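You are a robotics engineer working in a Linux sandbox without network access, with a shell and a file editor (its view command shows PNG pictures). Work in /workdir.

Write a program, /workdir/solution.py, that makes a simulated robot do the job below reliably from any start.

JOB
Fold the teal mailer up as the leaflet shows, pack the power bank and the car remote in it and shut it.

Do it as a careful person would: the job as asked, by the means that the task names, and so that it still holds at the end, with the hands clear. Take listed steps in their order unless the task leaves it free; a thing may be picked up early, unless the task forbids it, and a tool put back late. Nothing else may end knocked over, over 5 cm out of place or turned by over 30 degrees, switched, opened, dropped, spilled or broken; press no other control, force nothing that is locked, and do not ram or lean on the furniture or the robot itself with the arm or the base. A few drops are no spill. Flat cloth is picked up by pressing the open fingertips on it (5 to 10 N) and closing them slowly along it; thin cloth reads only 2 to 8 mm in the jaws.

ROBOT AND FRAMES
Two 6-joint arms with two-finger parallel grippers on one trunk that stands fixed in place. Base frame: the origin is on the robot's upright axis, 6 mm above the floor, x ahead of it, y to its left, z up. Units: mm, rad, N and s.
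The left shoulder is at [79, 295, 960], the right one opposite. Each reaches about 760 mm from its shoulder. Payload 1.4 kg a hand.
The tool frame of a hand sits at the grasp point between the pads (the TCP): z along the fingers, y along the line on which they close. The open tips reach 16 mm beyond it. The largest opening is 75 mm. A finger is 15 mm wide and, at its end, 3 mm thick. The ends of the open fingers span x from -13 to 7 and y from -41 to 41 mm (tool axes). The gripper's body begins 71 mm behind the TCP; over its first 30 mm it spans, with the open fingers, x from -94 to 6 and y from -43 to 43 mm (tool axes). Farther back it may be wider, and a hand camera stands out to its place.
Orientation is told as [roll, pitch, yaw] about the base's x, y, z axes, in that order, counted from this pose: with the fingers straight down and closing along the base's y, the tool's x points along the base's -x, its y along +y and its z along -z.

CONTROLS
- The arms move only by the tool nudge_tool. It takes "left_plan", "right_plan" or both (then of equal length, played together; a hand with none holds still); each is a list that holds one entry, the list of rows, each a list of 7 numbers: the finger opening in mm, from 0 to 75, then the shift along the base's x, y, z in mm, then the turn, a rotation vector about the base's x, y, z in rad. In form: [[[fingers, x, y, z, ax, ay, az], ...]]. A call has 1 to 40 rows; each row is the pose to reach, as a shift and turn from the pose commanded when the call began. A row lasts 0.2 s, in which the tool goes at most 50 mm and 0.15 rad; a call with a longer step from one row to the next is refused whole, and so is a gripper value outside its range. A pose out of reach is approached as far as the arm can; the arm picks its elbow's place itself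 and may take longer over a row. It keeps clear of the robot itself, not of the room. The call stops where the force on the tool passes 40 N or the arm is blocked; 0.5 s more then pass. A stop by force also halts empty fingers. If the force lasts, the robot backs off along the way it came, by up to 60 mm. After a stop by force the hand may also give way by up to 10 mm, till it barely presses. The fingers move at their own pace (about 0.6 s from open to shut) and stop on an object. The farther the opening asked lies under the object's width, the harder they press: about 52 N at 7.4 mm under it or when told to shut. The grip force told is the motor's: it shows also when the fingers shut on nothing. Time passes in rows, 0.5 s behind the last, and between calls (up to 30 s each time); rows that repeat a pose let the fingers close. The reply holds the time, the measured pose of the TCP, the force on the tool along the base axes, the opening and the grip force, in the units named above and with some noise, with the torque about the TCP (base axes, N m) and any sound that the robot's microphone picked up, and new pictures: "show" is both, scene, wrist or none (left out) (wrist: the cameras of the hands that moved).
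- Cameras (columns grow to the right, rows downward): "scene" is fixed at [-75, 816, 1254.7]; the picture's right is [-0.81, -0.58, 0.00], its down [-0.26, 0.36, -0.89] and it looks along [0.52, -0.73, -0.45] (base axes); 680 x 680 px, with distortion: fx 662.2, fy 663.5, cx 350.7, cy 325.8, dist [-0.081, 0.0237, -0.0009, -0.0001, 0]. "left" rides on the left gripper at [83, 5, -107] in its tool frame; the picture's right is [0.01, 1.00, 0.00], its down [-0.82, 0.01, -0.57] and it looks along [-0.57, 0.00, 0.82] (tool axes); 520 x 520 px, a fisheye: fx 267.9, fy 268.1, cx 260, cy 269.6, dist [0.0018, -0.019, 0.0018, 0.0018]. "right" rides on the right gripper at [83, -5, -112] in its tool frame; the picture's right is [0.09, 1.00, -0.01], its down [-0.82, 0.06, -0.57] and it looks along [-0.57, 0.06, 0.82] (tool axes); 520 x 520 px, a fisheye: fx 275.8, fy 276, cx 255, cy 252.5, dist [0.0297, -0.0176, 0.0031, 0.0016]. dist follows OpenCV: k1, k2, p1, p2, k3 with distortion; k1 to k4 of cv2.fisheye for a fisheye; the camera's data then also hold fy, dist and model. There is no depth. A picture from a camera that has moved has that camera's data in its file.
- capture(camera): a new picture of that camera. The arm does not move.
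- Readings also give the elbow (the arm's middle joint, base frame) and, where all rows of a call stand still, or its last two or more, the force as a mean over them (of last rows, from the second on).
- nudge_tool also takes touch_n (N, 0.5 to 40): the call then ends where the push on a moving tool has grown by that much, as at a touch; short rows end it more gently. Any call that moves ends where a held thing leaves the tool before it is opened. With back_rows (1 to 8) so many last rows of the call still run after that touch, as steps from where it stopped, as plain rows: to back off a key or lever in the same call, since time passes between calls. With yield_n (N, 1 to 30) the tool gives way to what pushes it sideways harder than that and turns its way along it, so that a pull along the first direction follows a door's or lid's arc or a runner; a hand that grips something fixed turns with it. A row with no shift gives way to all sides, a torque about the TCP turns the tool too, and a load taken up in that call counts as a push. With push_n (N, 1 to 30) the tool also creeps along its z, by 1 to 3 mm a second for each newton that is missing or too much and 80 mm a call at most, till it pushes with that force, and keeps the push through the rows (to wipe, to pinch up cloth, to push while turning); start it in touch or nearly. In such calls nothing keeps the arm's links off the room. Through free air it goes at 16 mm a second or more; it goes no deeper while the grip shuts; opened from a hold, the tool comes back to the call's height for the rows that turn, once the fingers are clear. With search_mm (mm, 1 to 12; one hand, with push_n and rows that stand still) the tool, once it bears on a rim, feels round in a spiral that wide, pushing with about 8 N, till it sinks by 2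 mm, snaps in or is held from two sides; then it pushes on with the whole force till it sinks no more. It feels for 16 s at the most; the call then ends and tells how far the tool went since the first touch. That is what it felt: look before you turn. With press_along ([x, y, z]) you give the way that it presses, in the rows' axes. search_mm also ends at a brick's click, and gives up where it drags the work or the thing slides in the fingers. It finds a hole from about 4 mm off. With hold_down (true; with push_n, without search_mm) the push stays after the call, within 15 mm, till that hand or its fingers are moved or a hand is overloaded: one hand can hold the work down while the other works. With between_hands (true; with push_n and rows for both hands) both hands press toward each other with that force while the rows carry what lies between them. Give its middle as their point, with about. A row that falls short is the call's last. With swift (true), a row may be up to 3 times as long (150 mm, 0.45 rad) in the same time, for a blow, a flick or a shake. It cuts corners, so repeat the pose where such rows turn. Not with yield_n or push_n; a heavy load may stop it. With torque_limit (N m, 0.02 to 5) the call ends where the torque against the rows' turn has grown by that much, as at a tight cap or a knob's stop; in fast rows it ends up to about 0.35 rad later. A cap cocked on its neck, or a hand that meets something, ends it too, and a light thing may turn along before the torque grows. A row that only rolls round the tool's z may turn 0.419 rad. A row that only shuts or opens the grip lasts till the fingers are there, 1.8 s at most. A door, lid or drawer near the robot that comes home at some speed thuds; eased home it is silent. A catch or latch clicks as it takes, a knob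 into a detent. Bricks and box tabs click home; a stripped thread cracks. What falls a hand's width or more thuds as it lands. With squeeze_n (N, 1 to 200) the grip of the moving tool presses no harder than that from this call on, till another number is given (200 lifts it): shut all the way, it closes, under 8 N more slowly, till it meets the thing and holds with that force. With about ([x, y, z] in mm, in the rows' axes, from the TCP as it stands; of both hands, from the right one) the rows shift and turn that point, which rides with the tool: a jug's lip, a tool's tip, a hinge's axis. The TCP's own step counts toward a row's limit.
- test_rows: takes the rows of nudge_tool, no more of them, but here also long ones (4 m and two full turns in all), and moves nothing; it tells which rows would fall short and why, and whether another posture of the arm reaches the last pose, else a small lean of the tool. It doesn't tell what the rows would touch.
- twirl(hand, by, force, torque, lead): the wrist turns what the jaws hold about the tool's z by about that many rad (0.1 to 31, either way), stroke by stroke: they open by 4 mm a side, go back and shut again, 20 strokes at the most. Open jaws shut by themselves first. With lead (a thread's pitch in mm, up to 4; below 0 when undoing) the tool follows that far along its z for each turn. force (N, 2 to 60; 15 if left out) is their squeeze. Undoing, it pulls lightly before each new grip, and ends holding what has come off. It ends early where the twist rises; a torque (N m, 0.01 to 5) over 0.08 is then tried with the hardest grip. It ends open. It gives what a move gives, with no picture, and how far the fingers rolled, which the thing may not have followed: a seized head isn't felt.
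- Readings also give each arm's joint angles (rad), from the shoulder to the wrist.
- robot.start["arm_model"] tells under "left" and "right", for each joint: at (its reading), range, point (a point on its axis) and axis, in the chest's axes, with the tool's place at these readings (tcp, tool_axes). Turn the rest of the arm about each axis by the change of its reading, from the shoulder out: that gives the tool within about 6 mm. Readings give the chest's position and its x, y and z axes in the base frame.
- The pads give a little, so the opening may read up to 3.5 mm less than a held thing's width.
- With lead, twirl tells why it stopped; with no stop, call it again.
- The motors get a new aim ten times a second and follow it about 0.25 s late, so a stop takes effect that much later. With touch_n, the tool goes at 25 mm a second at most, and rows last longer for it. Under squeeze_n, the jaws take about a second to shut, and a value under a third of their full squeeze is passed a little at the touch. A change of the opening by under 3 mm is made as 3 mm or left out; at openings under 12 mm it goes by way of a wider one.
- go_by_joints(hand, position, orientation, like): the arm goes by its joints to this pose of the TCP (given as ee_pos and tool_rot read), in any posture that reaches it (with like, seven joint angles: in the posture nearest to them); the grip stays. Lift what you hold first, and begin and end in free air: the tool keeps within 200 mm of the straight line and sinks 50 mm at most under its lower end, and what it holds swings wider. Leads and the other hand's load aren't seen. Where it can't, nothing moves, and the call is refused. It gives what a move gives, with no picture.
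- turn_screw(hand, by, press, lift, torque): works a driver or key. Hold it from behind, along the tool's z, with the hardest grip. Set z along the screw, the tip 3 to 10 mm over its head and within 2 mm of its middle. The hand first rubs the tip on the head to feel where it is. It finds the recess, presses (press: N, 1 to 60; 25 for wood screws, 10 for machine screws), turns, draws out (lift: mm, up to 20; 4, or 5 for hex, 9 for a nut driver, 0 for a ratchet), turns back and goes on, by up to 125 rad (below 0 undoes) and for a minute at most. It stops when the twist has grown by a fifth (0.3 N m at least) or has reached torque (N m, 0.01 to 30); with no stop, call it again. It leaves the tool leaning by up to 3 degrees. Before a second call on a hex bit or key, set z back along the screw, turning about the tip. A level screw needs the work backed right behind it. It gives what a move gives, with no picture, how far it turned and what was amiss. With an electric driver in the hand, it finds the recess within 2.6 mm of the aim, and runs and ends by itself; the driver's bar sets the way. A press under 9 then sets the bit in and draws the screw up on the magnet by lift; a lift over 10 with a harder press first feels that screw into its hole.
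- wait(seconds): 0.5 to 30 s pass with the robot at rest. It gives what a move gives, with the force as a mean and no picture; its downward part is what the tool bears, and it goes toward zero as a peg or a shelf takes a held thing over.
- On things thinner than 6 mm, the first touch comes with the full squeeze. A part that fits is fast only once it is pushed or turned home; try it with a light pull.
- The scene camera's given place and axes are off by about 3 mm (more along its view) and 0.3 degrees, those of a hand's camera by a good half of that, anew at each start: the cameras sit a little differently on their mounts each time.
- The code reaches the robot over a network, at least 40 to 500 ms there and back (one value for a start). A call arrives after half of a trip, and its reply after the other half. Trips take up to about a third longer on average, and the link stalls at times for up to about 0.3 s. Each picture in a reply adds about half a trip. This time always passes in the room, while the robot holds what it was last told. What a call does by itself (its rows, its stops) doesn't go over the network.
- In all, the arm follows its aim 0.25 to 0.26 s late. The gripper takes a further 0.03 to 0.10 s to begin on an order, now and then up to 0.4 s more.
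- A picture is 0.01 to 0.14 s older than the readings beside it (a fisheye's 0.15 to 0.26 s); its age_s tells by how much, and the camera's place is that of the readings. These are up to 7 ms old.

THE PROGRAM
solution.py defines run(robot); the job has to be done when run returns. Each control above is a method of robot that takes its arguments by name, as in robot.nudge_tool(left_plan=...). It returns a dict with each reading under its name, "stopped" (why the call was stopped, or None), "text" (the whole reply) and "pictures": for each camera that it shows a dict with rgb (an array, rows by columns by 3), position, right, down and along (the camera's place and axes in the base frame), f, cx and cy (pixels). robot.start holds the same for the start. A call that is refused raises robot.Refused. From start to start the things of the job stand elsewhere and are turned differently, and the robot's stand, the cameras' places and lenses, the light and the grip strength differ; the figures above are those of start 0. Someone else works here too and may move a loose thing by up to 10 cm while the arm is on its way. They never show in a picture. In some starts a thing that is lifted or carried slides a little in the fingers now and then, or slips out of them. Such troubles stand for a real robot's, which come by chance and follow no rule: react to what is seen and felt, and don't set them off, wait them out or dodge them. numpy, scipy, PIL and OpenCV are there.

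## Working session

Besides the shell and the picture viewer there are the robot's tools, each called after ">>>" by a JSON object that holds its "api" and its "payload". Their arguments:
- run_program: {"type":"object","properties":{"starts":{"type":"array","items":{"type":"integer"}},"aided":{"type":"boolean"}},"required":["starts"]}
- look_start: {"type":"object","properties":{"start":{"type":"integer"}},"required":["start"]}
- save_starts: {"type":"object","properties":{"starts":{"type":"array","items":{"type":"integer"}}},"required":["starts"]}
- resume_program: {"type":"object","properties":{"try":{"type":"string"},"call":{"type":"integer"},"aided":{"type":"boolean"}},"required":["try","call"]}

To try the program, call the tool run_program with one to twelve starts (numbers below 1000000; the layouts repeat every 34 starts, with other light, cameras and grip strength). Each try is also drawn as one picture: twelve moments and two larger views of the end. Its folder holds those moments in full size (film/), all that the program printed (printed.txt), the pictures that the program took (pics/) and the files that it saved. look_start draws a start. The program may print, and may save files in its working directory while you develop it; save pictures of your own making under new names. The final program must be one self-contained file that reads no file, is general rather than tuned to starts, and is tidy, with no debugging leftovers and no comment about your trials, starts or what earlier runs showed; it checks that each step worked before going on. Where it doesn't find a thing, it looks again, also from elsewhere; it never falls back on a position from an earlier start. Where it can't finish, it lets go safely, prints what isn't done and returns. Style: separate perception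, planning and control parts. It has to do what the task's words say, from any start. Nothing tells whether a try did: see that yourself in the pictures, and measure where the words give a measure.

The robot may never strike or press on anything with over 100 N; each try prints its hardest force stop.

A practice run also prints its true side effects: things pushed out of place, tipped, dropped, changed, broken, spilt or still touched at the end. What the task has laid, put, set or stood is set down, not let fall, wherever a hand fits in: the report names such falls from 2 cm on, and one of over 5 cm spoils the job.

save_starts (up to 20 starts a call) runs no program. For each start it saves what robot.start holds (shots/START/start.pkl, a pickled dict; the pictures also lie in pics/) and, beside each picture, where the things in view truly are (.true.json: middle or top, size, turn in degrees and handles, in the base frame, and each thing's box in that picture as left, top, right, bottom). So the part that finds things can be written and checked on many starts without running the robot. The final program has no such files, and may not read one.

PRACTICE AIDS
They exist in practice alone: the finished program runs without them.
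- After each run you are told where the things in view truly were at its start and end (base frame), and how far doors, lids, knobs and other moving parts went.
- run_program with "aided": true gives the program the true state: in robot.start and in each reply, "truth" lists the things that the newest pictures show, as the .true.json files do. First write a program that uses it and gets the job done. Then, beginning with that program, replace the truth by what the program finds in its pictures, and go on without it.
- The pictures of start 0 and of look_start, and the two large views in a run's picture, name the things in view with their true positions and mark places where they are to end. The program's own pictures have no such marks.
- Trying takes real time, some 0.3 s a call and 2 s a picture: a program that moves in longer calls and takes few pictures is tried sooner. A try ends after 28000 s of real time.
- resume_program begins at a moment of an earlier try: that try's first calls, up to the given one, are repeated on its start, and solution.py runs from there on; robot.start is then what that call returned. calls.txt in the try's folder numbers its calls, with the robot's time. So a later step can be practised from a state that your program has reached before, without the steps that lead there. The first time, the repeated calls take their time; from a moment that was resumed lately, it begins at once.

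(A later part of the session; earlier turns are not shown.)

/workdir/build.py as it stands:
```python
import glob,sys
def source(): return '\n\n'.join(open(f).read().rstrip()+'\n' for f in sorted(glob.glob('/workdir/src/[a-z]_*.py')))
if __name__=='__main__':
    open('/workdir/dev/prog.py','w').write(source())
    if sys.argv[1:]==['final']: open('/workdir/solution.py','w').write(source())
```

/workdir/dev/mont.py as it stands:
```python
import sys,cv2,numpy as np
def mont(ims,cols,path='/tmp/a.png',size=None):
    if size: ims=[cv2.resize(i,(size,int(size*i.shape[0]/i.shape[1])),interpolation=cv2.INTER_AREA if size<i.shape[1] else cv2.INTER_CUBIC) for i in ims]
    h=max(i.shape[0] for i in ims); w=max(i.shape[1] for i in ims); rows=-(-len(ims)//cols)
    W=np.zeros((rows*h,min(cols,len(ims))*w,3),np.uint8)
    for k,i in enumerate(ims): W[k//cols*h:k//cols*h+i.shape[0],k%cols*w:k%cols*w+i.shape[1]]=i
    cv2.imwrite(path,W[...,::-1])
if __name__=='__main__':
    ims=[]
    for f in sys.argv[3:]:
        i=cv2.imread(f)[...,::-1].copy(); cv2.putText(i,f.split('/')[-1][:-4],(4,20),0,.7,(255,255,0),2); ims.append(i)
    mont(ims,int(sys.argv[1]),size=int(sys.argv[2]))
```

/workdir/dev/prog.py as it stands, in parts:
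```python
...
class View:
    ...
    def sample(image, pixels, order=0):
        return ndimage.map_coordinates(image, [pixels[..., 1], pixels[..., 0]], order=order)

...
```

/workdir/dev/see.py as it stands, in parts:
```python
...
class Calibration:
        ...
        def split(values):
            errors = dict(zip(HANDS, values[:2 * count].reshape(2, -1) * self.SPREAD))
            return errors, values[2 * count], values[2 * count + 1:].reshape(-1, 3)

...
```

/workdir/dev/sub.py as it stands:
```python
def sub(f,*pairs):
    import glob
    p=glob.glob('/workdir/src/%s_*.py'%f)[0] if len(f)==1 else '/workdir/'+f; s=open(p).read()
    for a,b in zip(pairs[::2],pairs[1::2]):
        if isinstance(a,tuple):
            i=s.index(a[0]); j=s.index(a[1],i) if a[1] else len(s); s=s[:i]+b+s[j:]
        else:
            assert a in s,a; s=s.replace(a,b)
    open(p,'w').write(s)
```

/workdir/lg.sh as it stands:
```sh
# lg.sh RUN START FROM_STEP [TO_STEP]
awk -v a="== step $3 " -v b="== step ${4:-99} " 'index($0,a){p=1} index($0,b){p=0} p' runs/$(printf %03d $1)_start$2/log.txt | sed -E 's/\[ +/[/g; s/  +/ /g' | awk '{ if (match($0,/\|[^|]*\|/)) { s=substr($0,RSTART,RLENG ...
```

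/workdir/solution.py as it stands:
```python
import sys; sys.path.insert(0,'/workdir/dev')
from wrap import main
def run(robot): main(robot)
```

```bash
cd /workdir && bash lg.sh 111 386022 8 9 | cut -c1-200; ls runs/111_start386022/pics | grep png | tail -32 | tr '\n' ' '; grep -n "def covered_area" -A22 src/d_perception.py
```

```text
== step 8 pack the car remote and the power bank
305 pack+1 l e[-3 0 0] F[1 -2 -2] o26/0 r e[1 0 -3] F[-2 -3 0] o30/0 |431 2 y-93|
306 reach_for+16 l e[-1 0 -1] F[1 -1 1] o62/0 
 ITEM car remote [420.1 481.3] -153 [75.5 37.7] ([428.0, 482.0, 742.0], -153.0, [77.0, 38.0, 17.0], 0)
308 reach_for+16 l e[-2 -2 0] F[1 -1 2] o62/0 
 ITEM car remote [421.1 481.5] -153 [75.4 37.7] ([428.0, 482.0, 742.0], -153.0, [77.0, 38.0, 17.0], 0)
310 pick_up+1 l e[-2 -2 -1] F[0 0 0] o62/0 
311 pick_up+2 l e[-3 -1 -1] F[0 0 1] o38/58 
312 pick_up+4 l e[-2 -2 -4] F[0 0 -2] o38/58 
313 put_in+4 l e[0 -3 -1] F[2 2 -2] o38/58 
314 put_in+5 l e[-1 -2 -1] F[0 -1 4] o38/57 
315 put_in+7 l e[-1 -2 -2] F[0 -1 2] o43/0 |430 5 y-94|
316 put_in+8 l e[-1 -2 -1] F[1 2 -2] o43/0 
317 handle+19 l e[1 -3 0] F[0 -2 -2] o43/0 
318 examine_box+1 r e[-2 1 1] F[1 -1 0] o30/0 l e[-2 -3 2] F[-1 1 0] o43/0 
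 SEEN 0s [419.9 2.4] -93.8
321 look_into_box+3 l e[-4 -3 -1] F[0 -2 1] o43/0 
322 look_into_box+4 r e[-3 0 0] F[-1 1 1] o30/0 
 COVERED 3160 ('power bank', array([334., 81., 7.]), 89, 0, [99.0, 58.0, 17.0]) ('car remote', array([-49., -4., 10.]), -90, 0, [77.0, 38.0, 17.0])
324 look_into_box+8 r e[-1 -1 -1] F[0 0 0] o30/0 
325 look_into_box+9 l e[-1 1 1] F[-1 3 1] o43/0 r e[0 1 -1] F[-1 -2 -1] o30/0 
326 reach_for+16 r e[0 -3 -2] F[0 -3 0] o74/0 
 ITEM power bank [478.8 -337.7] 175 [98.8 58. ] ([487.0, -334.0, 742.0], 175.0, [99.0, 58.0, 17.0], 0)
328 reach_for+16 r e[0 -3 0] F[-1 -1 0] o74/0 
 ITEM power bank [478.6 -337.7] 175 [98.7 57.9] ([487.0, -334.0, 742.0], 175.0, [99.0, 58.0, 17.0], 0)
330 pick_up+1 r e[0 -3 -2] F[0 0 0] o74/0 
331 pick_up+2 r e[0 -3 -2] F[0 0 1] o58/58 
332 pick_up+4 r e[0 -4 -4] F[0 3 -4] o58/58 
333 put_in+4 r e[0 -2 -3] F[1 -1 -2] o58/58 
334 put_in+5 r e[-6 4 6] F[5 -2 11] o58/57 |424 3 y-96|
335 put_in+7 r e[-5 5 5] F[0 1 5] o64/0 |421 3 y-97|
336 put_in+8 r e[0 0 -1] F[-1 3 0] o64/0 |420 3 y-97|
337 handle+19 r e[-1 0 0] F[-1 -3 -1] o64/0 
338 examine_box+1 r e[0 -2 -2] F[0 -2 -1] o64/0 l e[-1 -5 2] F[-1 0 0] o43/0 
 SEEN 0s [409.2 -0.1] -97.3
341 look_into_box+3 l e[0 -1 -4] F[1 -1 0] o43/0 
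342 look_into_box+4 r e[0 0 -3] F[4 -3 -1] o64/0 
 COVERED 8536 ('power bank', array([8., 12., 20.]), 2, 11, [99.0, 58.0, 17.0]) ('car remote', array([-50., -3., 10.]), -89, 0, [77.0, 38.0, 17.0])
344 look_into_box+8 r e[2 1 -1] F[0 3 0] o64/0 
345 look_into_box+9 l e[-1 -1 -1] F[2 -2 -1] o43/0 r e[-2 -2 -3] F[-1 -2 0] o64/0 
261_right.png 283_right.png 288_right.png 289_left.png 300_left.png 305_left.png 313_left.png 345_left.png 350_right.png 351_left.png 354_left.png 356_left.png 367_right.png 368_left.png 371_right.png 375_right.png 377_right.png 388_right.png 389_left.png 392_right.png 396_right.png 397_left.png 412_right.png 423_right.png 440_left.png 444_right.png 445_left.png 451_right.png 452_left.png 456_right.png 464_right.png 465_left.png 198:def covered_area(view, mailer):
199-    """How much of the open box's floor is covered by things of another hue than the card."""
200-    placed = inverse(view.camera) @ unfold(mailer)
201-    floor = apply(placed[0], corners(np.arange(-76, 77, 2), np.arange(-46, 47, 2), [16]))
202-    floor = view.project(floor[BLANK.first_hit(placed, floor) > 1])
203-    card = view.project(carried(placed, BLANK.face_owners, BLANK.face))
204-    card = card[view.sample(view.teal & view.clear, card) > 0]
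205-    hues = np.moveaxis(np.diff(np.log(view.rgb + 4)), 2, 0)
206-    odd = np.linalg.norm([view.sample(hue, floor) - np.median(view.sample(hue, card)) for hue in hues], axis=0) > 0.22
207-    return 4 * (odd & (view.sample(view.clear, floor) > 0)).sum()
208-
209-
210-def teal_above(view, place):
211-    """The share of teal in the space just over the box, which is empty once the lid is down."""
212-    view = view.without(Mailer(place, SHUT))
213-    pixels = view.pixels(apply(place, corners(range(-70, 71, 4), range(-44, 21, 4), WALL + np.arange(4, 25, 2))))
214-    return view.sample(view.teal & view.clear, pixels).sum() / max(1, view.sample(view.clear, pixels).sum())
215-
216-
217-def doubt(view, item):
218-    """How much speaks against an item in a view: the wrong hue on its top, and a great distance."""
219-    top = apply(item.place, corners(np.linspace(-0.4, 0.4, 9), np.linspace(-0.35, 0.35, 5), [0.5]) * item.size)
220-    off = np.linalg.norm(np.diff(view.colours(view.pixels(top))) - HUES[item.name], axis=1)
```

```bash
cd /workdir && sed -n 1,75p src/d_perception.py; grep -n "^def \|^class " src/d_perception.py; sed -n '/^# -* the items/,/^# -* the table/p' src/d_perception.py
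```

```text
# ================================================================ perception

class View:
    """A hand camera's picture, with the state of the arm that took it."""

    def __init__(self, picture, hand, joints, read_pose):
        self.hand, self.joints = hand, joints
        self.focal = np.array([picture['f'], picture['fy']])
        self.centre = np.array([picture['cx'], picture['cy']]) + 0.7
        self.distortion = [*picture['dist'][::-1], 1]
        u, _, v = np.linalg.svd(np.array([picture['right'], picture['down'], picture['along']]).T)
        self.camera = pose(u @ v, picture['position'])
        self.mount = inverse(read_pose) @ self.camera
        self.rgb = cv2.GaussianBlur(picture['rgb'].astype(np.float32), (0, 0), 0.7)
        red, green, blue = np.moveaxis(self.rgb, 2, 0)
        self.strength = np.clip(green - red, -8, None)
        self.teal = ((green - red) / (green + red + 10) > 0.15) & (blue < 1.25 * green + 3) & (blue > 0.7 * green)
        self.clear = np.zeros(red.shape, np.uint8)
        cv2.circle(self.clear, self.centre.astype(int), int(1.03 * self.focal[0]), 1, -1)

    def project(self, points):
        """Pixels of points given in the camera's axes."""
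        radius = np.maximum(np.hypot(points[..., 0], points[..., 1]), 1e-9)
        angle = np.arctan2(radius, points[..., 2])
        scale = angle * np.polyval(self.distortion, np.minimum(angle, 1.3) ** 2) / radius
        return points[..., :2] * scale[..., None] * self.focal + self.centre

    def pixels(self, points):
        return self.project(apply(inverse(self.camera), points))

    def hide(self, parts, margin):
        """Rule out the pixels behind convex parts, given by their corners in the base frame."""
        for part in parts:
            points = apply(inverse(self.camera), filled(part))
            ahead = points[points[:, 2] > 0]
            if len(ahead):
                cv2.fillConvexPoly(self.clear, cv2.convexHull(self.project(ahead).astype(np.int32)), 0)
        self.clear = cv2.erode(self.clear, None, iterations=margin, borderValue=0)

    def without(self, mailer):
        view = copy.copy(self)
        view.clear = np.ones_like(self.clear)
        view.hide(mailer_parts(mailer), 2)
        view.clear &= self.clear
        return view

    @staticmethod
    def sample(image, pixels, order=0):
        return ndimage.map_coordinates(image, [pixels[..., 1], pixels[..., 0]], order=order)

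    def colours(self, pixels):
        """Logarithms of red, green and blue; their two differences make the hue, which shade does not change."""
        return np.log(np.stack([self.sample(channel, pixels, 1) for channel in np.moveaxis(self.rgb, 2, 0)], -1) + 8)

    def teal_ends(self, pixels, normals, reach):
        """How far along each normal the teal ends, and whether it ends within reach at all."""
        steps = np.arange(-reach - 2.5, reach + 2.51, 0.5)
        line = pixels[:, None] + normals[:, None] * steps[:, None]
        strength, teal, clear = (np.lib.stride_tricks.sliding_window_view(self.sample(image, line, order), 11, axis=1)
                                 for image, order in ((self.strength, 1), (self.teal, 0), (self.clear, 0)))
        ends = teal[..., 1] & ~teal[..., 6:].all(axis=2) & (clear[..., 0] & clear[..., -1] > 0)
        drop = (strength[..., 4] - strength[..., 6]) * ends
        best = np.arange(len(pixels)), (drop * np.exp(-0.5 * (steps[5:-5] / reach) ** 2)).argmax(axis=1)
        window = strength[best]
        window[:, 5:] = np.minimum.accumulate(window[:, 5:], axis=1)
        share = (window.mean(axis=1) - window[:, -1]) / np.maximum(window[:, 0] - window[:, -1], 1)
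        return steps[5:-5][best[1]] + 5.5 * (np.clip(share, 0.2, 0.8) - 0.43), drop[best] > 2.5

    def match_rims(self, mailer, reach, chosen=slice(None)):
        """Pair the rim points that should show, as outline or as a brown cut edge, with where the teal ends."""
        placed = inverse(self.camera) @ unfold(mailer)
        owners, points, along, outward, creased = (
            values[chosen] for values in (BLANK.rim_owners, BLANK.rim, BLANK.along, BLANK.outward, BLANK.creased))
        to_eye = np.linalg.inv(placed)[owners, :3, 3] - points
        distance = np.linalg.norm(to_eye, axis=1, keepdims=True)
3:class View:
128:def robust_step(errors, spread, pull, scale):
141:def fit_mailer(views, expected, spread, loose, reaches):
164:def search_crease(views, mailer, crease, low, likely, high):
174:def search_place(views, angles, height, yaws):
198:def covered_area(view, mailer):
210:def teal_above(view, place):
217:def doubt(view, item):
225:def fit_item(views, expected, spread, reaches):
243:class Ground:
298:class Table:
323:def search_item(views, name, height, expected=()):
334:class Calibration:
```

```bash
cd /workdir && sed -n 76,141p src/d_perception.py; sed -n 217,242p src/d_perception.py; sed -n 323,333p src/d_perception.py; sed -n '/^Item\|^BANK\|USUAL_SIZES =/,/^def gripper_parts/p' src/b_shapes.py | head -40; P=runs/111_start386022/pics; python3 dev/mont.py 3 520 $P/377_right.png $P/388_right.png $P/392_right.png
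```

```text
        aside = np.cross(along, to_eye) * np.sign(to_eye[:, 2:] + 1e-9)
        aside /= np.linalg.norm(aside, axis=1, keepdims=True)
        points = points + CARD / 2 * np.where(creased[:, None], aside, np.sign(to_eye[:, 2:]) * UP)
        seen = carried(placed, owners, points)
        pixel = carried(placed, owners, points + aside * distance / self.focal[0]) - seen
        unhidden = BLANK.first_hit(placed, seen) > 1 - 2 / distance[:, 0]
        outline = np.all([np.isinf(BLANK.first_hit(placed, seen + pixel * far)) for far in (3, 7, 11)], axis=0)
        cut_shows = ~creased & (CARD * (to_eye * outward).sum(axis=1) * self.focal[0] > 1.2 * distance[:, 0] ** 2)
        pixels = self.project(seen)
        tangents = self.project(carried(placed, owners, points + along)) - pixels
        normals = tangents[:, ::-1] * [1, -1] / (np.linalg.norm(tangents, axis=1, keepdims=True) + 1e-9)
        normals *= np.sign(((self.project(seen + pixel) - pixels) * normals).sum(axis=1, keepdims=True))
        due = unhidden & (outline | cut_shows & (reach < 10)) & (self.sample(self.clear, pixels) > 0)
        offsets, found = self.teal_ends(pixels[due], normals[due], reach)
        ends = pixels[due] + normals[due] * offsets[:, None]
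        return Matches(owners[due][found], points[due][found], ends[found], normals[due][found], due.sum())

    def match_outline(self, item, reach):
        """Pair points of an item's outline with where, coming from outside, the background's colour ends."""
        placed, hull = inverse(self.camera) @ item.place @ np.diag([*item.size, 1]), item_hull(item)
        seen = apply(placed, hull)
        ring = hull[cv2.convexHull((seen[:, :2] / np.maximum(seen[:, 2:], 1)).astype(np.float32), returnPoints=False)[:, 0]]
        sides = np.roll(ring, -1, axis=0) - ring
        lengths = np.linalg.norm(sides * item.size, axis=1)
        stations = np.interp(np.arange(0, lengths.sum(), 4), np.r_[0, np.cumsum(lengths)], range(len(ring) + 1))
        points = ring[stations.astype(int)] + sides[stations.astype(int)] * (stations % 1)[:, None]
        pixels = self.project(apply(placed, points))
        tangents = self.project(apply(placed, points + 0.01 * sides[stations.astype(int)])) - pixels
        normals = tangents[:, ::-1] * [1, -1] / (np.linalg.norm(tangents, axis=1, keepdims=True) + 1e-12)
        steps = np.arange(reach + 2, -reach - 2.01, -0.25)
        line = pixels[:, None] + normals[:, None] * steps[:, None]
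        colours = self.colours(line)
        colours -= colours[:, :1]
        change = np.hypot(np.expm1(colours).mean(axis=2), 1.4 * np.linalg.norm(np.diff(colours), axis=2))
        change = np.maximum.accumulate(change, axis=1)
        offsets = steps[:-6][(change[:, 6:] - change[:, :-6]).argmax(axis=1)]
        due = self.sample(self.clear, line).all(axis=1)
        found = due & (change[:, -1] > 0.2)
        ends = pixels + normals * offsets[:, None]
        return Matches(np.zeros(found.sum(), int), points[found], ends[found], normals[found], due.sum())

    def rim_errors(self, placed, matches):
        pixels = self.pixels(carried(placed, matches.owners, matches.points))
        return ((pixels - matches.pixels) * matches.normals).sum(axis=1)


Matches = namedtuple('Matches', 'owners points pixels normals due')

# How far an item on a level surface may be off: in place, in turn, and in the share of its size.
LYING = (10, 10, 0.3, 0.002, 0.002, 0.3, 0.04)


def robust_step(errors, spread, pull, scale):
    """A Gauss-Newton step under a Cauchy loss and a Gaussian prior centred on `pull`, and its covariance."""
    size = len(spread)
    base = errors(np.zeros(size))
    jacobian = np.array([(errors(change) - base) * 1e3 for change in np.diag(spread) * 1e-3]).T
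    step = np.zeros(size)
    for _ in range(8):
        weighted = jacobian.T / (1 + ((base + jacobian @ step) / scale) ** 2) / (2 * scale) ** 2
        covariance = np.linalg.inv(weighted @ jacobian + np.eye(size))
        step = covariance @ (pull / spread - weighted @ base)
    return step * spread, covariance * np.outer(spread, spread)


def fit_mailer(views, expected, spread, loose, reaches):
def doubt(view, item):
    """How much speaks against an item in a view: the wrong hue on its top, and a great distance."""
    top = apply(item.place, corners(np.linspace(-0.4, 0.4, 9), np.linspace(-0.35, 0.35, 5), [0.5]) * item.size)
    off = np.linalg.norm(np.diff(view.colours(view.pixels(top))) - HUES[item.name], axis=1)
    distance = np.linalg.norm(view.camera[:3, 3] - item.place[:3, 3])
    return 2.5 * max(0, np.percentile(off, 70) - 0.22) + max(0, distance - 380) / 500


def fit_item(views, expected, spread, reaches):
    """Fit an item's place and size to the pictures; gives it with a measure of the fit, which is 1 at best."""
    def changed(step):
        return Item(item.name, item.place @ pose(rotation(step[3:6]), step[:3]), item.size * [1 + step[6], 1 + step[6], 1])

    def errors(step):
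        _, place, size = changed(step)
        return np.concatenate([view.rim_errors((place * [*size, 1])[None], found) for view, found in zip(views, matches)])

    item = expected
    for reach in reaches:
        matches = [view.match_outline(item, reach) for view in views]
        pull = [*difference(inverse(item.place) @ expected.place, np.eye(4)), expected.size[0] / item.size[0] - 1]
        item = changed(robust_step(errors, np.array(spread, float), np.array(pull), 0.25 * reach)[0])
    share = (np.abs(errors(np.zeros(7))) < 1.8).sum() / max(35, sum(some.due for some in matches))
    return item, share - 3 * max(0, abs(item.size[0] / USUAL_SIZES[item.name][0] - 1) - 0.09) - doubt(views[0], item)


def search_item(views, name, height, expected=()):
    """The item at each place on the table where something looks like it, the best first."""
    found = []
    for place in (*expected, *Ground(views, height).spots()):
        seeing = [view for view in views if view.sample(view.clear, view.pixels(place[None, :3, 3]))[0]]
        nearest = sorted(seeing, key=lambda view: np.linalg.norm(view.camera[:3, 3] - place[:3, 3]))[:3]
        if nearest:
            found.append(fit_item(nearest, Item(name, place, USUAL_SIZES[name]), LYING, (10, 8, 6, 4, 3, 3)))
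    return sorted(found, key=lambda fit: -fit[1])


BANK, REMOTE = 'power bank', 'car remote'
USUAL_SIZES = {BANK: np.array([92, 54, 16.0]), REMOTE: np.array([72, 36, 16.0])}
CORNER_RADII = {BANK: 4, REMOTE: 9}
HUES = {BANK: (0.3, 0.3), REMOTE: (0, 0)}  # blue and black, as logarithms of green to red and of blue to green

# An item's frame has its origin in the item's middle and x along its length.
Item = namedtuple('Item', 'name place size')


def item_hull(item):
    """Points of an item's rounded surface, as shares of its size."""
    half, radius = item.size / 2, CORNER_RADII[item.name]
    octant = np.array([half - [radius, radius, drop] + (radius - inset) * np.array([cos(angle), sin(angle), 0])
                       for angle in (0, 30, 60, 90) for inset, drop in ((0, 3), (0.9, 0.9), (3, 0))])
    return (octant[:, None] * corners(*[(-1, 1)] * 3)).reshape(-1, 3) / item.size


def mailer_parts(mailer):
    return [apply(placed, panel.outline) for placed, panel in zip(unfold(mailer), PANELS.values())]


def gripper_parts(opening):
```

View /tmp/a.png

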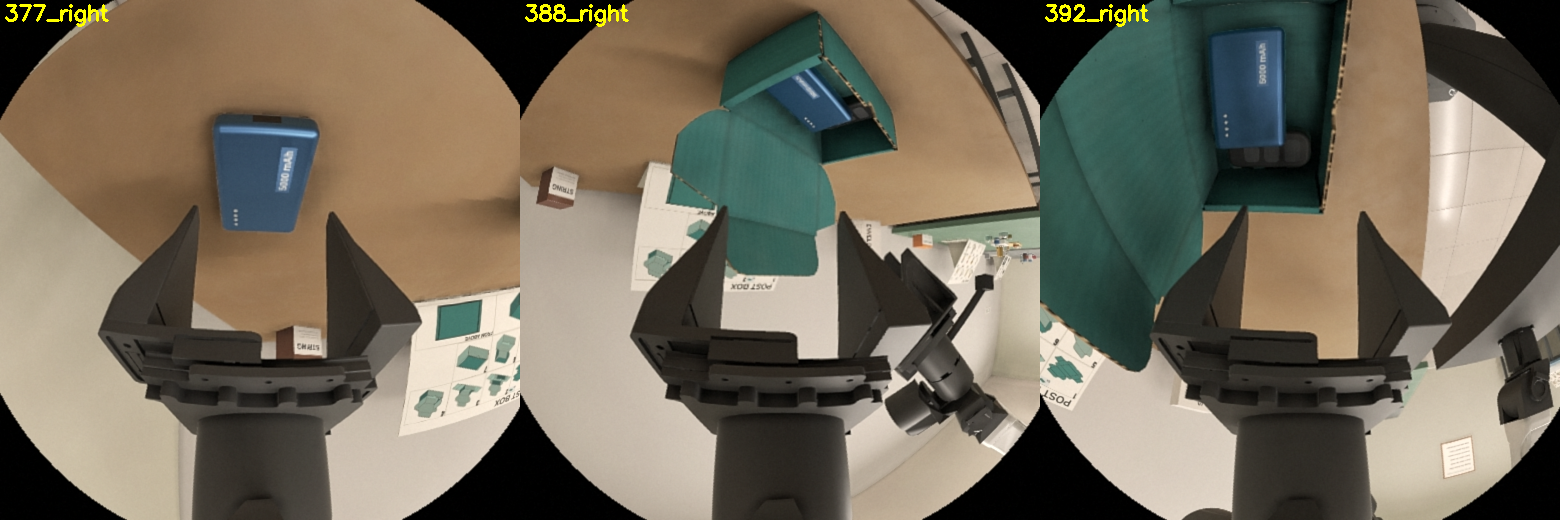

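```bash
cd /workdir && cat > dev/t32.py <<'E'
import glob,re,numpy as np
R=[]
for f in sorted(glob.glob('runs/*/log.txt')):
    if int(f[5:8])<83: continue
    t=open(f).read()
    cov=[l for l in t.splitlines() if 'COVERED' in l]
    if len(cov)<2: continue
    def parse(l):
        return {m[1][0]:(np.array([float(x) for x in m[2].split(',')]),float(m[3]),float(m[4]),[float(x) for x in m[5].split(',')]) for m in re.finditer(r"\('(power bank|car remote)', array\(\[([^\]]*)\]\), (-?\d+), (\d+), \[([^\]]*)\]",l)}
    a,b=parse(cov[0]),parse(cov[-1])
    ext=(b['p'][3][0]+b['c'][3][1]+2)/2
    rr=abs(a['c'][0][0])-(ext-b['c'][3][1]/2); rb=abs(b['p'][0][0])-(ext-b['p'][3][0]/2); pushed=abs(b['c'][0][0])-abs(a['c'][0][0])
    L=[re.sub(r'\s+',' ',l)[13:].split('|')[0] for l in t.splitlines() if 'put_in+5' in l]
    R.append((rr,rb,pushed))
    if abs(rr)>2.5 or abs(rb)>2.5 or any(int(re.search(r'F\[.*?(-?\d+)\]',l)[1])>5 for l in L): print(f[5:-8],'%.1f %.1f %.0f'%(rr,rb,pushed),L)
R=np.array(R); print(len(R),R.mean(0),R.std(0),R.min(0),R.max(0))
E
python3 dev/t32.py; grep -h "   >" runs/1[01]*/log.txt runs/09*/log.txt | sed -E 's/[0-9.]+/N/g' | cut -c1-110 | sort | uniq -c | sort -rn | head -20
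```

```text
085_start2 -1.5 3.0 0 ['r e[ 1 -2 -1] F[0 0 0] o37/55 ', 'l e[-2 0 3] F[-2 -2 3] o52/56 ']
086_start113 -1.0 1.0 0 ['l e[ 0 -1 1] F[-1 -1 2] o37/52 ', 'r e[3 1 2] F[ 3 -3 8] o49/50 ']
086_start184 -0.5 -3.0 1 ['l e[ 0 -2 -1] F[0 0 0] o35/59 ', 'r e[2 0 0] F[ 0 -1 -1] o57/58 ']
091_start358 -0.5 -3.0 2 ['l e[0 0 0] F[1 0 3] o33/57 ', 'r e[1 1 0] F[0 0 0] o58/58 ']
091_start499 -3.5 -1.5 3 ['r e[-1 -1 -1] F[0 0 1] o36/55 ', 'l e[-1 1 1] F[-2 -1 1] o50/56 ']
091_start639 -3.0 1.5 1 ['r e[ 1 -1 -1] F[ 1 -1 1] o34/55 ', 'l e[1 2 3] F[-3 -1 5] o52/54 ']
093_start815 0.5 -3.0 1 ['r e[0 4 6] F[ 1 -2 6] o35/57 ', 'l e[2 3 3] F[-1 -1 0] o50/57 ']
093_start892 -1.5 -5.0 4 ['r e[ 1 -1 0] F[-1 0 1] o36/54 ', 'l e[1 2 1] F[-1 -1 0] o55/54 ']
111_start222987 -3.0 0.5 1 ['r e[ 0 -1 0] F[ 0 -1 0] o36/54 ', 'l e[-2 0 2] F[-2 -1 0] o56/54 ']
111_start386022 -1.5 -12.0 1 ['l e[-1 -2 -1] F[ 0 -1 4] o38/57 ', 'r e[-6 4 6] F[ 5 -2 11] o58/57 ']
111_start498553 -1.0 -1.0 1 ['l e[1 0 2] F[ 0 -1 6] o37/52 ', 'r e[0 2 1] F[0 0 2] o50/52 ']
111_start584277 1.5 -3.0 1 ['r e[ 0 -1 1] F[0 0 0] o36/60 ', 'l e[0 1 0] F[-2 -1 1] o57/60 ']
111_start65595 99.0 1.0 -100 ['r e[-1 0 0] F[0 0 1] o37/59 ', 'l e[-2 2 5] F[-5 -2 10] o57/57 ']
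111_start938290 -1.0 -4.0 3 ['l e[ 0 -1 -1] F[0 0 0] o37/57 ', 'r e[0 1 1] F[ 2 -2 -1] o54/57 ']
111_start955545 1.0 -3.0 0 ['r e[ 0 -1 -1] F[0 1 0] o37/59 ', 'l e[-1 0 0] F[-2 -1 0] o57/59 ']
53 [ 1.20754717 -1.31132075 -0.94339623] [13.63729416  2.1062047  13.76955227] [  -3.5  -12.  -100. ] [99.  3.  4.]
    283    > N stops so far: N, the hardest at N N
     78    > N heard: click, click
     46    > N stopped in row N (left hand): the held thing left the tool; the commanded pose is now the measured one
     45    > N stopped in row N (right hand): the held thing left the tool; the commanded pose is now the measured one
      4    > N stopped in row N (right hand): the force on the tool passed its limit at N N (the readings are from aft
      3    > N right hand out of reach, approached as far as the arm can: row N (row N: the arm would meet the robot's
      1    > N the right forearm leant on something, up to N N
      1    > N stopped in row N (left hand): the force on the tool passed its limit at N N (the readings are from afte
      1    > N left hand out of reach, approached as far as the arm can: row N (row N: the arm would meet the other ar
```

```bash
cd /workdir && bash lg.sh 111 65595 8 9 | sed -n 7,24p | cut -c1-190; cd dev && python3 - <<'E'
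from sub import sub
sub('f','''beside the box, down into it, and out again."""''','''beside the box, down into it, and out again.

    The power bank goes in a little askew, since the hand turns the box by as much as it brushes the front wall.
    """''')
E
cd /workdir && python3 build.py && python3 build.py final && cp solution.py dev/v5.py && awk 'length>130' solution.py | wc -l && python3 -m pyflakes solution.py 2>&1 | head -5; python3 -c "import solution" && sed -n 1,30p solution.py && grep -nE "open\(|pickle|truth|import " solution.py
python3 - <<'E'
import random,glob
used={int(d.split('start')[1]) for d in glob.glob('/workdir/runs/*_start*')}
random.seed(112)
L=list(range(34)); random.shuffle(L); L+=random.sample(range(34),2)
S=[random.randrange(1000,29000)*34+l for l in L]
assert not used&set(S)
for i in range(0,36,12): print(S[i:i+12])
E
```

```text
296 pick_up+1 r e[2 -2 0] F[0 0 0] o62/0 
297 pick_up+2 r e[1 -2 -1] F[0 -1 0] o37/59 
298 pick_up+4 r e[1 -1 -2] F[0 0 -1] o37/59 
 > 299 stopped in row 23 (right hand): the held thing left the tool; the commanded pose is now the measured one
299 put_in+4 r e[62 -5 0] F[1 0 0] o0/45 
300 handle+17 r e[0 0 0] F[-1 0 1] o48/0 
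301 handle+18 r e[1 1 -2] F[0 0 0] o48/0 
302 handle+19 r e[0 0 -1] F[-1 -1 0] o48/0 
303 examine_box+1 r e[0 -1 0] F[0 -1 1] o48/0 l e[-2 0 -2] F[-1 -1 0] o30/0 
 SEEN 0s [453.1 11.9] -89.6 tuck=18(13)
306 look_into_box+3 l e[1 -1 -2] F[0 -2 0] o30/0 
307 look_into_box+4 r e[0 -2 0] F[-2 1 1] o48/0 
 COVERED 924 ('power bank', array([-329., -76., 7.]), 55, 0, [98.0, 57.0, 16.0]) ('car remote', array([149., 3., 6.]), -79, 0, [76.0, 38.0, 15.0])
309 look_into_box+8 r e[0 1 -1] F[0 2 -1] o48/0 
310 look_into_box+9 l e[1 0 -1] F[0 1 0] o30/0 r e[0 1 0] F[0 -3 -1] o48/0 
311 reach_for+16 r e[1 0 0] F[-1 0 1] o61/0 
 ITEM car remote NOT SEEN ([459.0, -143.0, 757.0], 10.0, [76.0, 38.0, 15.0], 0)
313 look_again_for+2 r e[0 1 -2] F[0 0 -1] o73/0 
0
python3.13: No module named pyflakes
"""Fold the teal mailer, pack the power bank and the car remote in it, and shut it.

Lengths are in mm, forces in N, and angles in degrees unless they belong to a joint or a rotation vector.
"""
import contextlib
import copy
import itertools
import re
from collections import namedtuple
from functools import partial

import cv2
import numpy as np
from scipy import ndimage, spatial

LEFT, RIGHT = 'left', 'right'
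HANDS = (LEFT, RIGHT)
OUTWARD = {LEFT: 1, RIGHT: -1}
UP = np.array([0.0, 0.0, 1.0])
DOWN = -UP


class Trouble(Exception):
    """A step could not be done."""


class NotSeen(Trouble):
    """The pictures do not show what was looked for."""


5:import contextlib
6:import copy
7:import itertools
8:import re
9:from collections import namedtuple
10:from functools import partial
12:import cv2
13:import numpy as np
14:from scipy import ndimage, spatial
[376007, 477477, 754963, 906076, 131144, 682248, 957018, 928189, 49896, 104450, 307369, 318299]
[771899, 660555, 566908, 39244, 949263, 321594, 758063, 925478, 518274, 962370, 614938, 224314]
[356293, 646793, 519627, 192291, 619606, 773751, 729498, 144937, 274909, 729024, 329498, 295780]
```

>>> {"api": "run_program", "payload": {"starts": [376007,477477,754963,906076,131144,682248,957018,928189,49896,104450,307369,318299]}}

```text
start 376007: the program ran to its end; ended at 948 s after 421 calls; force stops 0; side effects: none; picture: runs/112_start376007/film.png
truly, at the start (base frame, mm): teal mailer middle [518.0, -56.0, 743.0], turned 158.0 degrees; power bank middle [342.0, -346.0, 750.0], turned -149.0 degrees; teal mailer inside top [517.0, -60.0, 745.0], turned 158.0 degrees; car remote middle [591.0, 182.0, 750.0], turned -10.0 degrees; teal mailer tuck flap middle [431.0, -277.0, 743.0], turned to -0.0 degrees (shut 90.0, open 0.0)
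truly, at the end (base frame, mm): teal mailer middle [436.0, -8.0, 743.0], turned -98.0 degrees; teal mailer right wall top middle [424.0, -92.0, 802.0], turned to 80.2 degrees (shut 90.0, open 0.0); teal mailer right outer wall middle [424.0, -95.0, 773.0], turned to 89.6 degrees (shut 90.0, open 0.0); teal mailer left wall top middle [449.0, 77.0, 802.0], turned to 79.9 degrees (shut 90.0, open 0.0); teal mailer right inner wall middle [425.0, -88.0, 774.0], turned to 99.0 degrees (shut 90.0, open 0.0); teal mailer left outer wall middle [449.0, 80.0, 773.0], turned to 89.6 degrees (shut 90.0, open 0.0); teal mailer left inner wall middle [448.0, 73.0, 774.0], turned to 99.3 degrees (shut 90.0, open 0.0); teal mailer front wall middle [384.0, 0.0, 772.0], turned to 89.1 degrees (shut 90.0, open 0.0); teal mailer lid middle [437.0, -8.0, 799.0], turned to 91.2 degrees (shut 90.0, open 0.0)
truly, parts that move: teal mailer tuck flap turns from 90 (shut) to 0 (open) degrees: -0 at the start, -0 to 136.6 on the way, 88.3 at the end; teal mailer right lid wing turns from 90 (shut) to 0 (open) degrees: 0 at the start, -11.1 to 172 on the way, 89.1 at the end; teal mailer lid turns from 90 (shut) to 0 (open) degrees: -0 at the start, -14.6 to 91.3 on the way, 91.2 at the end; teal mailer left lid wing turns from 90 (shut) to 0 (open) degrees: 0 at the start, -11.1 to 157 on the way, 92.1 at the end; teal mailer right back ear turns from 90 (shut) to 0 (open) degrees: 0 at the start, -41.6 to 157.3 on the way, 89.5 at the end; teal mailer back wall turns from 90 (shut) to 0 (open) degrees: -0 at the start, -0 to 151.6 on the way, 91.3 at the end; teal mailer right front ear turns from 90 (shut) to 0 (open) degrees: -0 at the start, -71.8 to 162.7 on the way, 89.5 at the end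; teal mailer left back ear turns from 90 (shut) to 0 (open) degrees: 0 at the start, -41.6 to 172 on the way, 89.5 at the end
The mailer is folded, packed and shut.

start 477477: the program ran to its end; ended at 793 s after 389 calls; force stops 0; side effects: none; picture: runs/112_start477477/film.png
truly, at the start (base frame, mm): teal mailer middle [307.0, 205.0, 735.0], turned 155.0 degrees; power bank middle [358.0, 375.0, 742.0], turned -124.0 degrees; teal mailer inside top [305.0, 202.0, 737.0], turned 155.0 degrees; car remote middle [547.0, -147.0, 742.0], turned -63.0 degrees; teal mailer front wall middle [341.0, 279.0, 735.0], turned to 0.0 degrees (shut 90.0, open 0.0); teal mailer right front ear middle [243.0, 323.0, 735.0], turned to -0.0 degrees (shut 90.0, open 0.0); teal mailer right outer wall middle [200.0, 255.0, 735.0], turned to -0.0 degrees (shut 90.0, open 0.0); teal mailer right wall top middle [171.0, 268.0, 735.0], turned to 0.0 degrees (shut 90.0, open 0.0); teal mailer left front ear middle [438.0, 232.0, 735.0], turned to -0.0 degrees (shut 90.0, open 0.0); teal mailer right inner wall middle [142.0, 282.0, 735.0], turned to 0.0 degrees (shut 90.0, open 0.0); teal mailer back wall middle [272.0, 131.0, 735.0], turned to -0.0 degrees (shut 90.0, open 0.0); teal mailer right back ear middle [175.0, 178.0, 735.0], turned to 0.0 degrees (shut 90.0, open 0.0); teal mailer left outer wall middle [413.0, 156.0, 735.0], turned to -0.0 degrees (shut 90.0, open 0.0); teal mailer left wall top middle [443.0, 142.0, 735.0], turned to 0.0 degrees (shut 90.0, open 0.0); teal mailer left back ear middle [371.0, 87.0, 735.0], turned to 0.0 degrees (shut 90.0, open 0.0); teal mailer left inner wall middle [472.0, 129.0, 735.0], turned to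 0.0 degrees (shut 90.0, open 0.0)
truly, at the end (base frame, mm): teal mailer middle [437.0, -10.0, 735.0], turned -90.0 degrees; teal mailer right wall top middle [437.0, -95.0, 794.0], turned to 80.7 degrees (shut 90.0, open 0.0); teal mailer right outer wall middle [437.0, -98.0, 765.0], turned to 89.6 degrees (shut 90.0, open 0.0); teal mailer right inner wall middle [437.0, -91.0, 766.0], turned to 98.5 degrees (shut 90.0, open 0.0); teal mailer left wall top middle [436.0, 75.0, 794.0], turned to 80.2 degrees (shut 90.0, open 0.0); teal mailer left outer wall middle [436.0, 79.0, 765.0], turned to 89.6 degrees (shut 90.0, open 0.0); teal mailer left inner wall middle [436.0, 72.0, 766.0], turned to 99.0 degrees (shut 90.0, open 0.0); teal mailer front wall middle [384.0, -10.0, 764.0], turned to 89.1 degrees (shut 90.0, open 0.0); teal mailer lid middle [437.0, -10.0, 791.0], turned to 91.3 degrees (shut 90.0, open 0.0)
truly, parts that move: teal mailer front wall turns from 90 (shut) to 0 (open) degrees: 0 at the start, 0 to 159.9 on the way, 89.1 at the end; teal mailer right front ear turns from 90 (shut) to 0 (open) degrees: -0 at the start, -73.6 to 161.8 on the way, 89.5 at the end; teal mailer right outer wall turns from 90 (shut) to 0 (open) degrees: -0 at the start, -0 to 90.5 on the way, 89.6 at the end; teal mailer right wall top turns from 90 (shut) to 0 (open) degrees: 0 at the start, 0 to 99.2 on the way, 80.7 at the end; teal mailer left front ear turns from 90 (shut) to 0 (open) degrees: -0 at the start, -73.6 to 163.8 on the way, 89.5 at the end; teal mailer right inner wall turns from 90 (shut) to 0 (open) degrees: 0 at the start, 0 to 110.9 on the way, 98.5 at the end; teal mailer back wall turns from 90 (shut) to 0 (open) degrees: -0 at the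 start, -0 to 151.1 on the way, 91.3 at the end; teal mailer right back ear turns from 90 (shut) to 0 (open) degrees: 0 at the start, -39.8 to 157.4 on the way, 89.5 at the end
The mailer is folded, packed and shut.

start 754963: the program ran to its end; ended at 802 s after 421 calls; force stops 0; side effects: none; picture: runs/112_start754963/film.png
truly, at the start (base frame, mm): teal mailer middle [452.0, -17.0, 734.0], turned -91.0 degrees; power bank middle [521.0, 287.0, 740.0], turned -98.0 degrees; teal mailer inside top [456.0, -17.0, 735.0], turned -91.0 degrees; car remote middle [495.0, -349.0, 741.0], turned -1.0 degrees; teal mailer left front ear middle [373.0, 91.0, 734.0], turned to -0.0 degrees (shut 90.0, open 0.0); teal mailer right front ear middle [371.0, -124.0, 734.0], turned to -0.0 degrees (shut 90.0, open 0.0); teal mailer front wall middle [371.0, -17.0, 734.0], turned to 0.0 degrees (shut 90.0, open 0.0); teal mailer left outer wall middle [453.0, 100.0, 734.0], turned to -0.0 degrees (shut 90.0, open 0.0); teal mailer left wall top middle [454.0, 132.0, 734.0], turned to 0.0 degrees (shut 90.0, open 0.0); teal mailer right outer wall middle [451.0, -135.0, 734.0], turned to -0.0 degrees (shut 90.0, open 0.0); teal mailer left inner wall middle [454.0, 164.0, 734.0], turned to 0.0 degrees (shut 90.0, open 0.0); teal mailer right wall top middle [451.0, -167.0, 734.0], turned to 0.0 degrees (shut 90.0, open 0.0); teal mailer right inner wall middle [450.0, -199.0, 734.0], turned to 0.0 degrees (shut 90.0, open 0.0); teal mailer left back ear middle [533.0, 90.0, 734.0], turned to 0.0 degrees (shut 90.0, open 0.0); teal mailer right back ear middle [531.0, -126.0, 734.0], turned to 0.0 degrees (shut 90.0, open 0.0); teal mailer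 back wall middle [534.0, -18.0, 734.0], turned to -0.0 degrees (shut 90.0, open 0.0)
truly, at the end (base frame, mm): teal mailer middle [428.0, -3.0, 734.0], turned -91.0 degrees; teal mailer right wall top middle [427.0, -89.0, 792.0], turned to 81.7 degrees (shut 90.0, open 0.0); teal mailer left wall top middle [430.0, 82.0, 792.0], turned to 82.4 degrees (shut 90.0, open 0.0); teal mailer right outer wall middle [427.0, -92.0, 763.0], turned to 89.6 degrees (shut 90.0, open 0.0); teal mailer left outer wall middle [430.0, 85.0, 763.0], turned to 89.6 degrees (shut 90.0, open 0.0); teal mailer right inner wall middle [427.0, -85.0, 764.0], turned to 97.5 degrees (shut 90.0, open 0.0); teal mailer left inner wall middle [429.0, 78.0, 764.0], turned to 96.9 degrees (shut 90.0, open 0.0); teal mailer front wall middle [375.0, -2.0, 762.0], turned to 89.1 degrees (shut 90.0, open 0.0); teal mailer lid middle [428.0, -3.0, 789.0], turned to 91.3 degrees (shut 90.0, open 0.0)
truly, parts that move: teal mailer left front ear turns from 90 (shut) to 0 (open) degrees: -0 at the start, -73.9 to 165.6 on the way, 89.5 at the end; teal mailer right front ear turns from 90 (shut) to 0 (open) degrees: -0 at the start, -73.9 to 164.9 on the way, 89.5 at the end; teal mailer front wall turns from 90 (shut) to 0 (open) degrees: 0 at the start, 0 to 160 on the way, 89.1 at the end; teal mailer left outer wall turns from 90 (shut) to 0 (open) degrees: -0 at the start, -0 to 90.6 on the way, 89.6 at the end; teal mailer left wall top turns from 90 (shut) to 0 (open) degrees: 0 at the start, 0 to 99.1 on the way, 82.4 at the end; teal mailer right outer wall turns from 90 (shut) to 0 (open) degrees: -0 at the start, -0 to 90.6 on the way, 89.6 at the end; teal mailer left inner wall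 turns from 90 (shut) to 0 (open) degrees: 0 at the start, 0 to 100.2 on the way, 96.9 at the end; teal mailer right wall top turns from 90 (shut) to 0 (open) degrees: 0 at the start, 0 to 98.2 on the way, 81.7 at the end
The mailer is folded, packed and shut.

start 906076: the program ran to its end; ended at 885 s after 414 calls; force stops 0; side effects: none; picture: runs/112_start906076/film.png
truly, at the start (base frame, mm): teal mailer middle [449.0, 126.0, 743.0], turned -61.0 degrees; power bank middle [436.0, 426.0, 750.0], turned -3.0 degrees; teal mailer inside top [452.0, 128.0, 744.0], turned -61.0 degrees; car remote middle [549.0, -157.0, 749.0], turned 153.0 degrees; teal mailer left front ear middle [326.0, 181.0, 743.0], turned to -0.0 degrees (shut 90.0, open 0.0); teal mailer left wall top middle [375.0, 257.0, 743.0], turned to 0.0 degrees (shut 90.0, open 0.0); teal mailer left outer wall middle [391.0, 229.0, 743.0], turned to -0.0 degrees (shut 90.0, open 0.0); teal mailer left inner wall middle [360.0, 284.0, 743.0], turned to 0.0 degrees (shut 90.0, open 0.0); teal mailer front wall middle [378.0, 86.0, 743.0], turned to 0.0 degrees (shut 90.0, open 0.0); teal mailer left back ear middle [466.0, 259.0, 743.0], turned to 0.0 degrees (shut 90.0, open 0.0); teal mailer back wall middle [520.0, 166.0, 743.0], turned to -0.0 degrees (shut 90.0, open 0.0); teal mailer left lid wing middle [542.0, 291.0, 743.0], turned to 0.0 degrees (shut 90.0, open 0.0); teal mailer right front ear middle [432.0, -7.0, 743.0], turned to -0.0 degrees (shut 90.0, open 0.0); teal mailer lid middle [590.0, 205.0, 743.0], turned to -0.0 degrees (shut 90.0, open 0.0); teal mailer right outer wall middle [506.0, 24.0, 743.0], turned to -0.0 degrees (shut 90.0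, open 0.0); teal mailer right back ear middle [571.0, 71.0, 743.0], turned to 0.0 degrees (shut 90.0, open 0.0)
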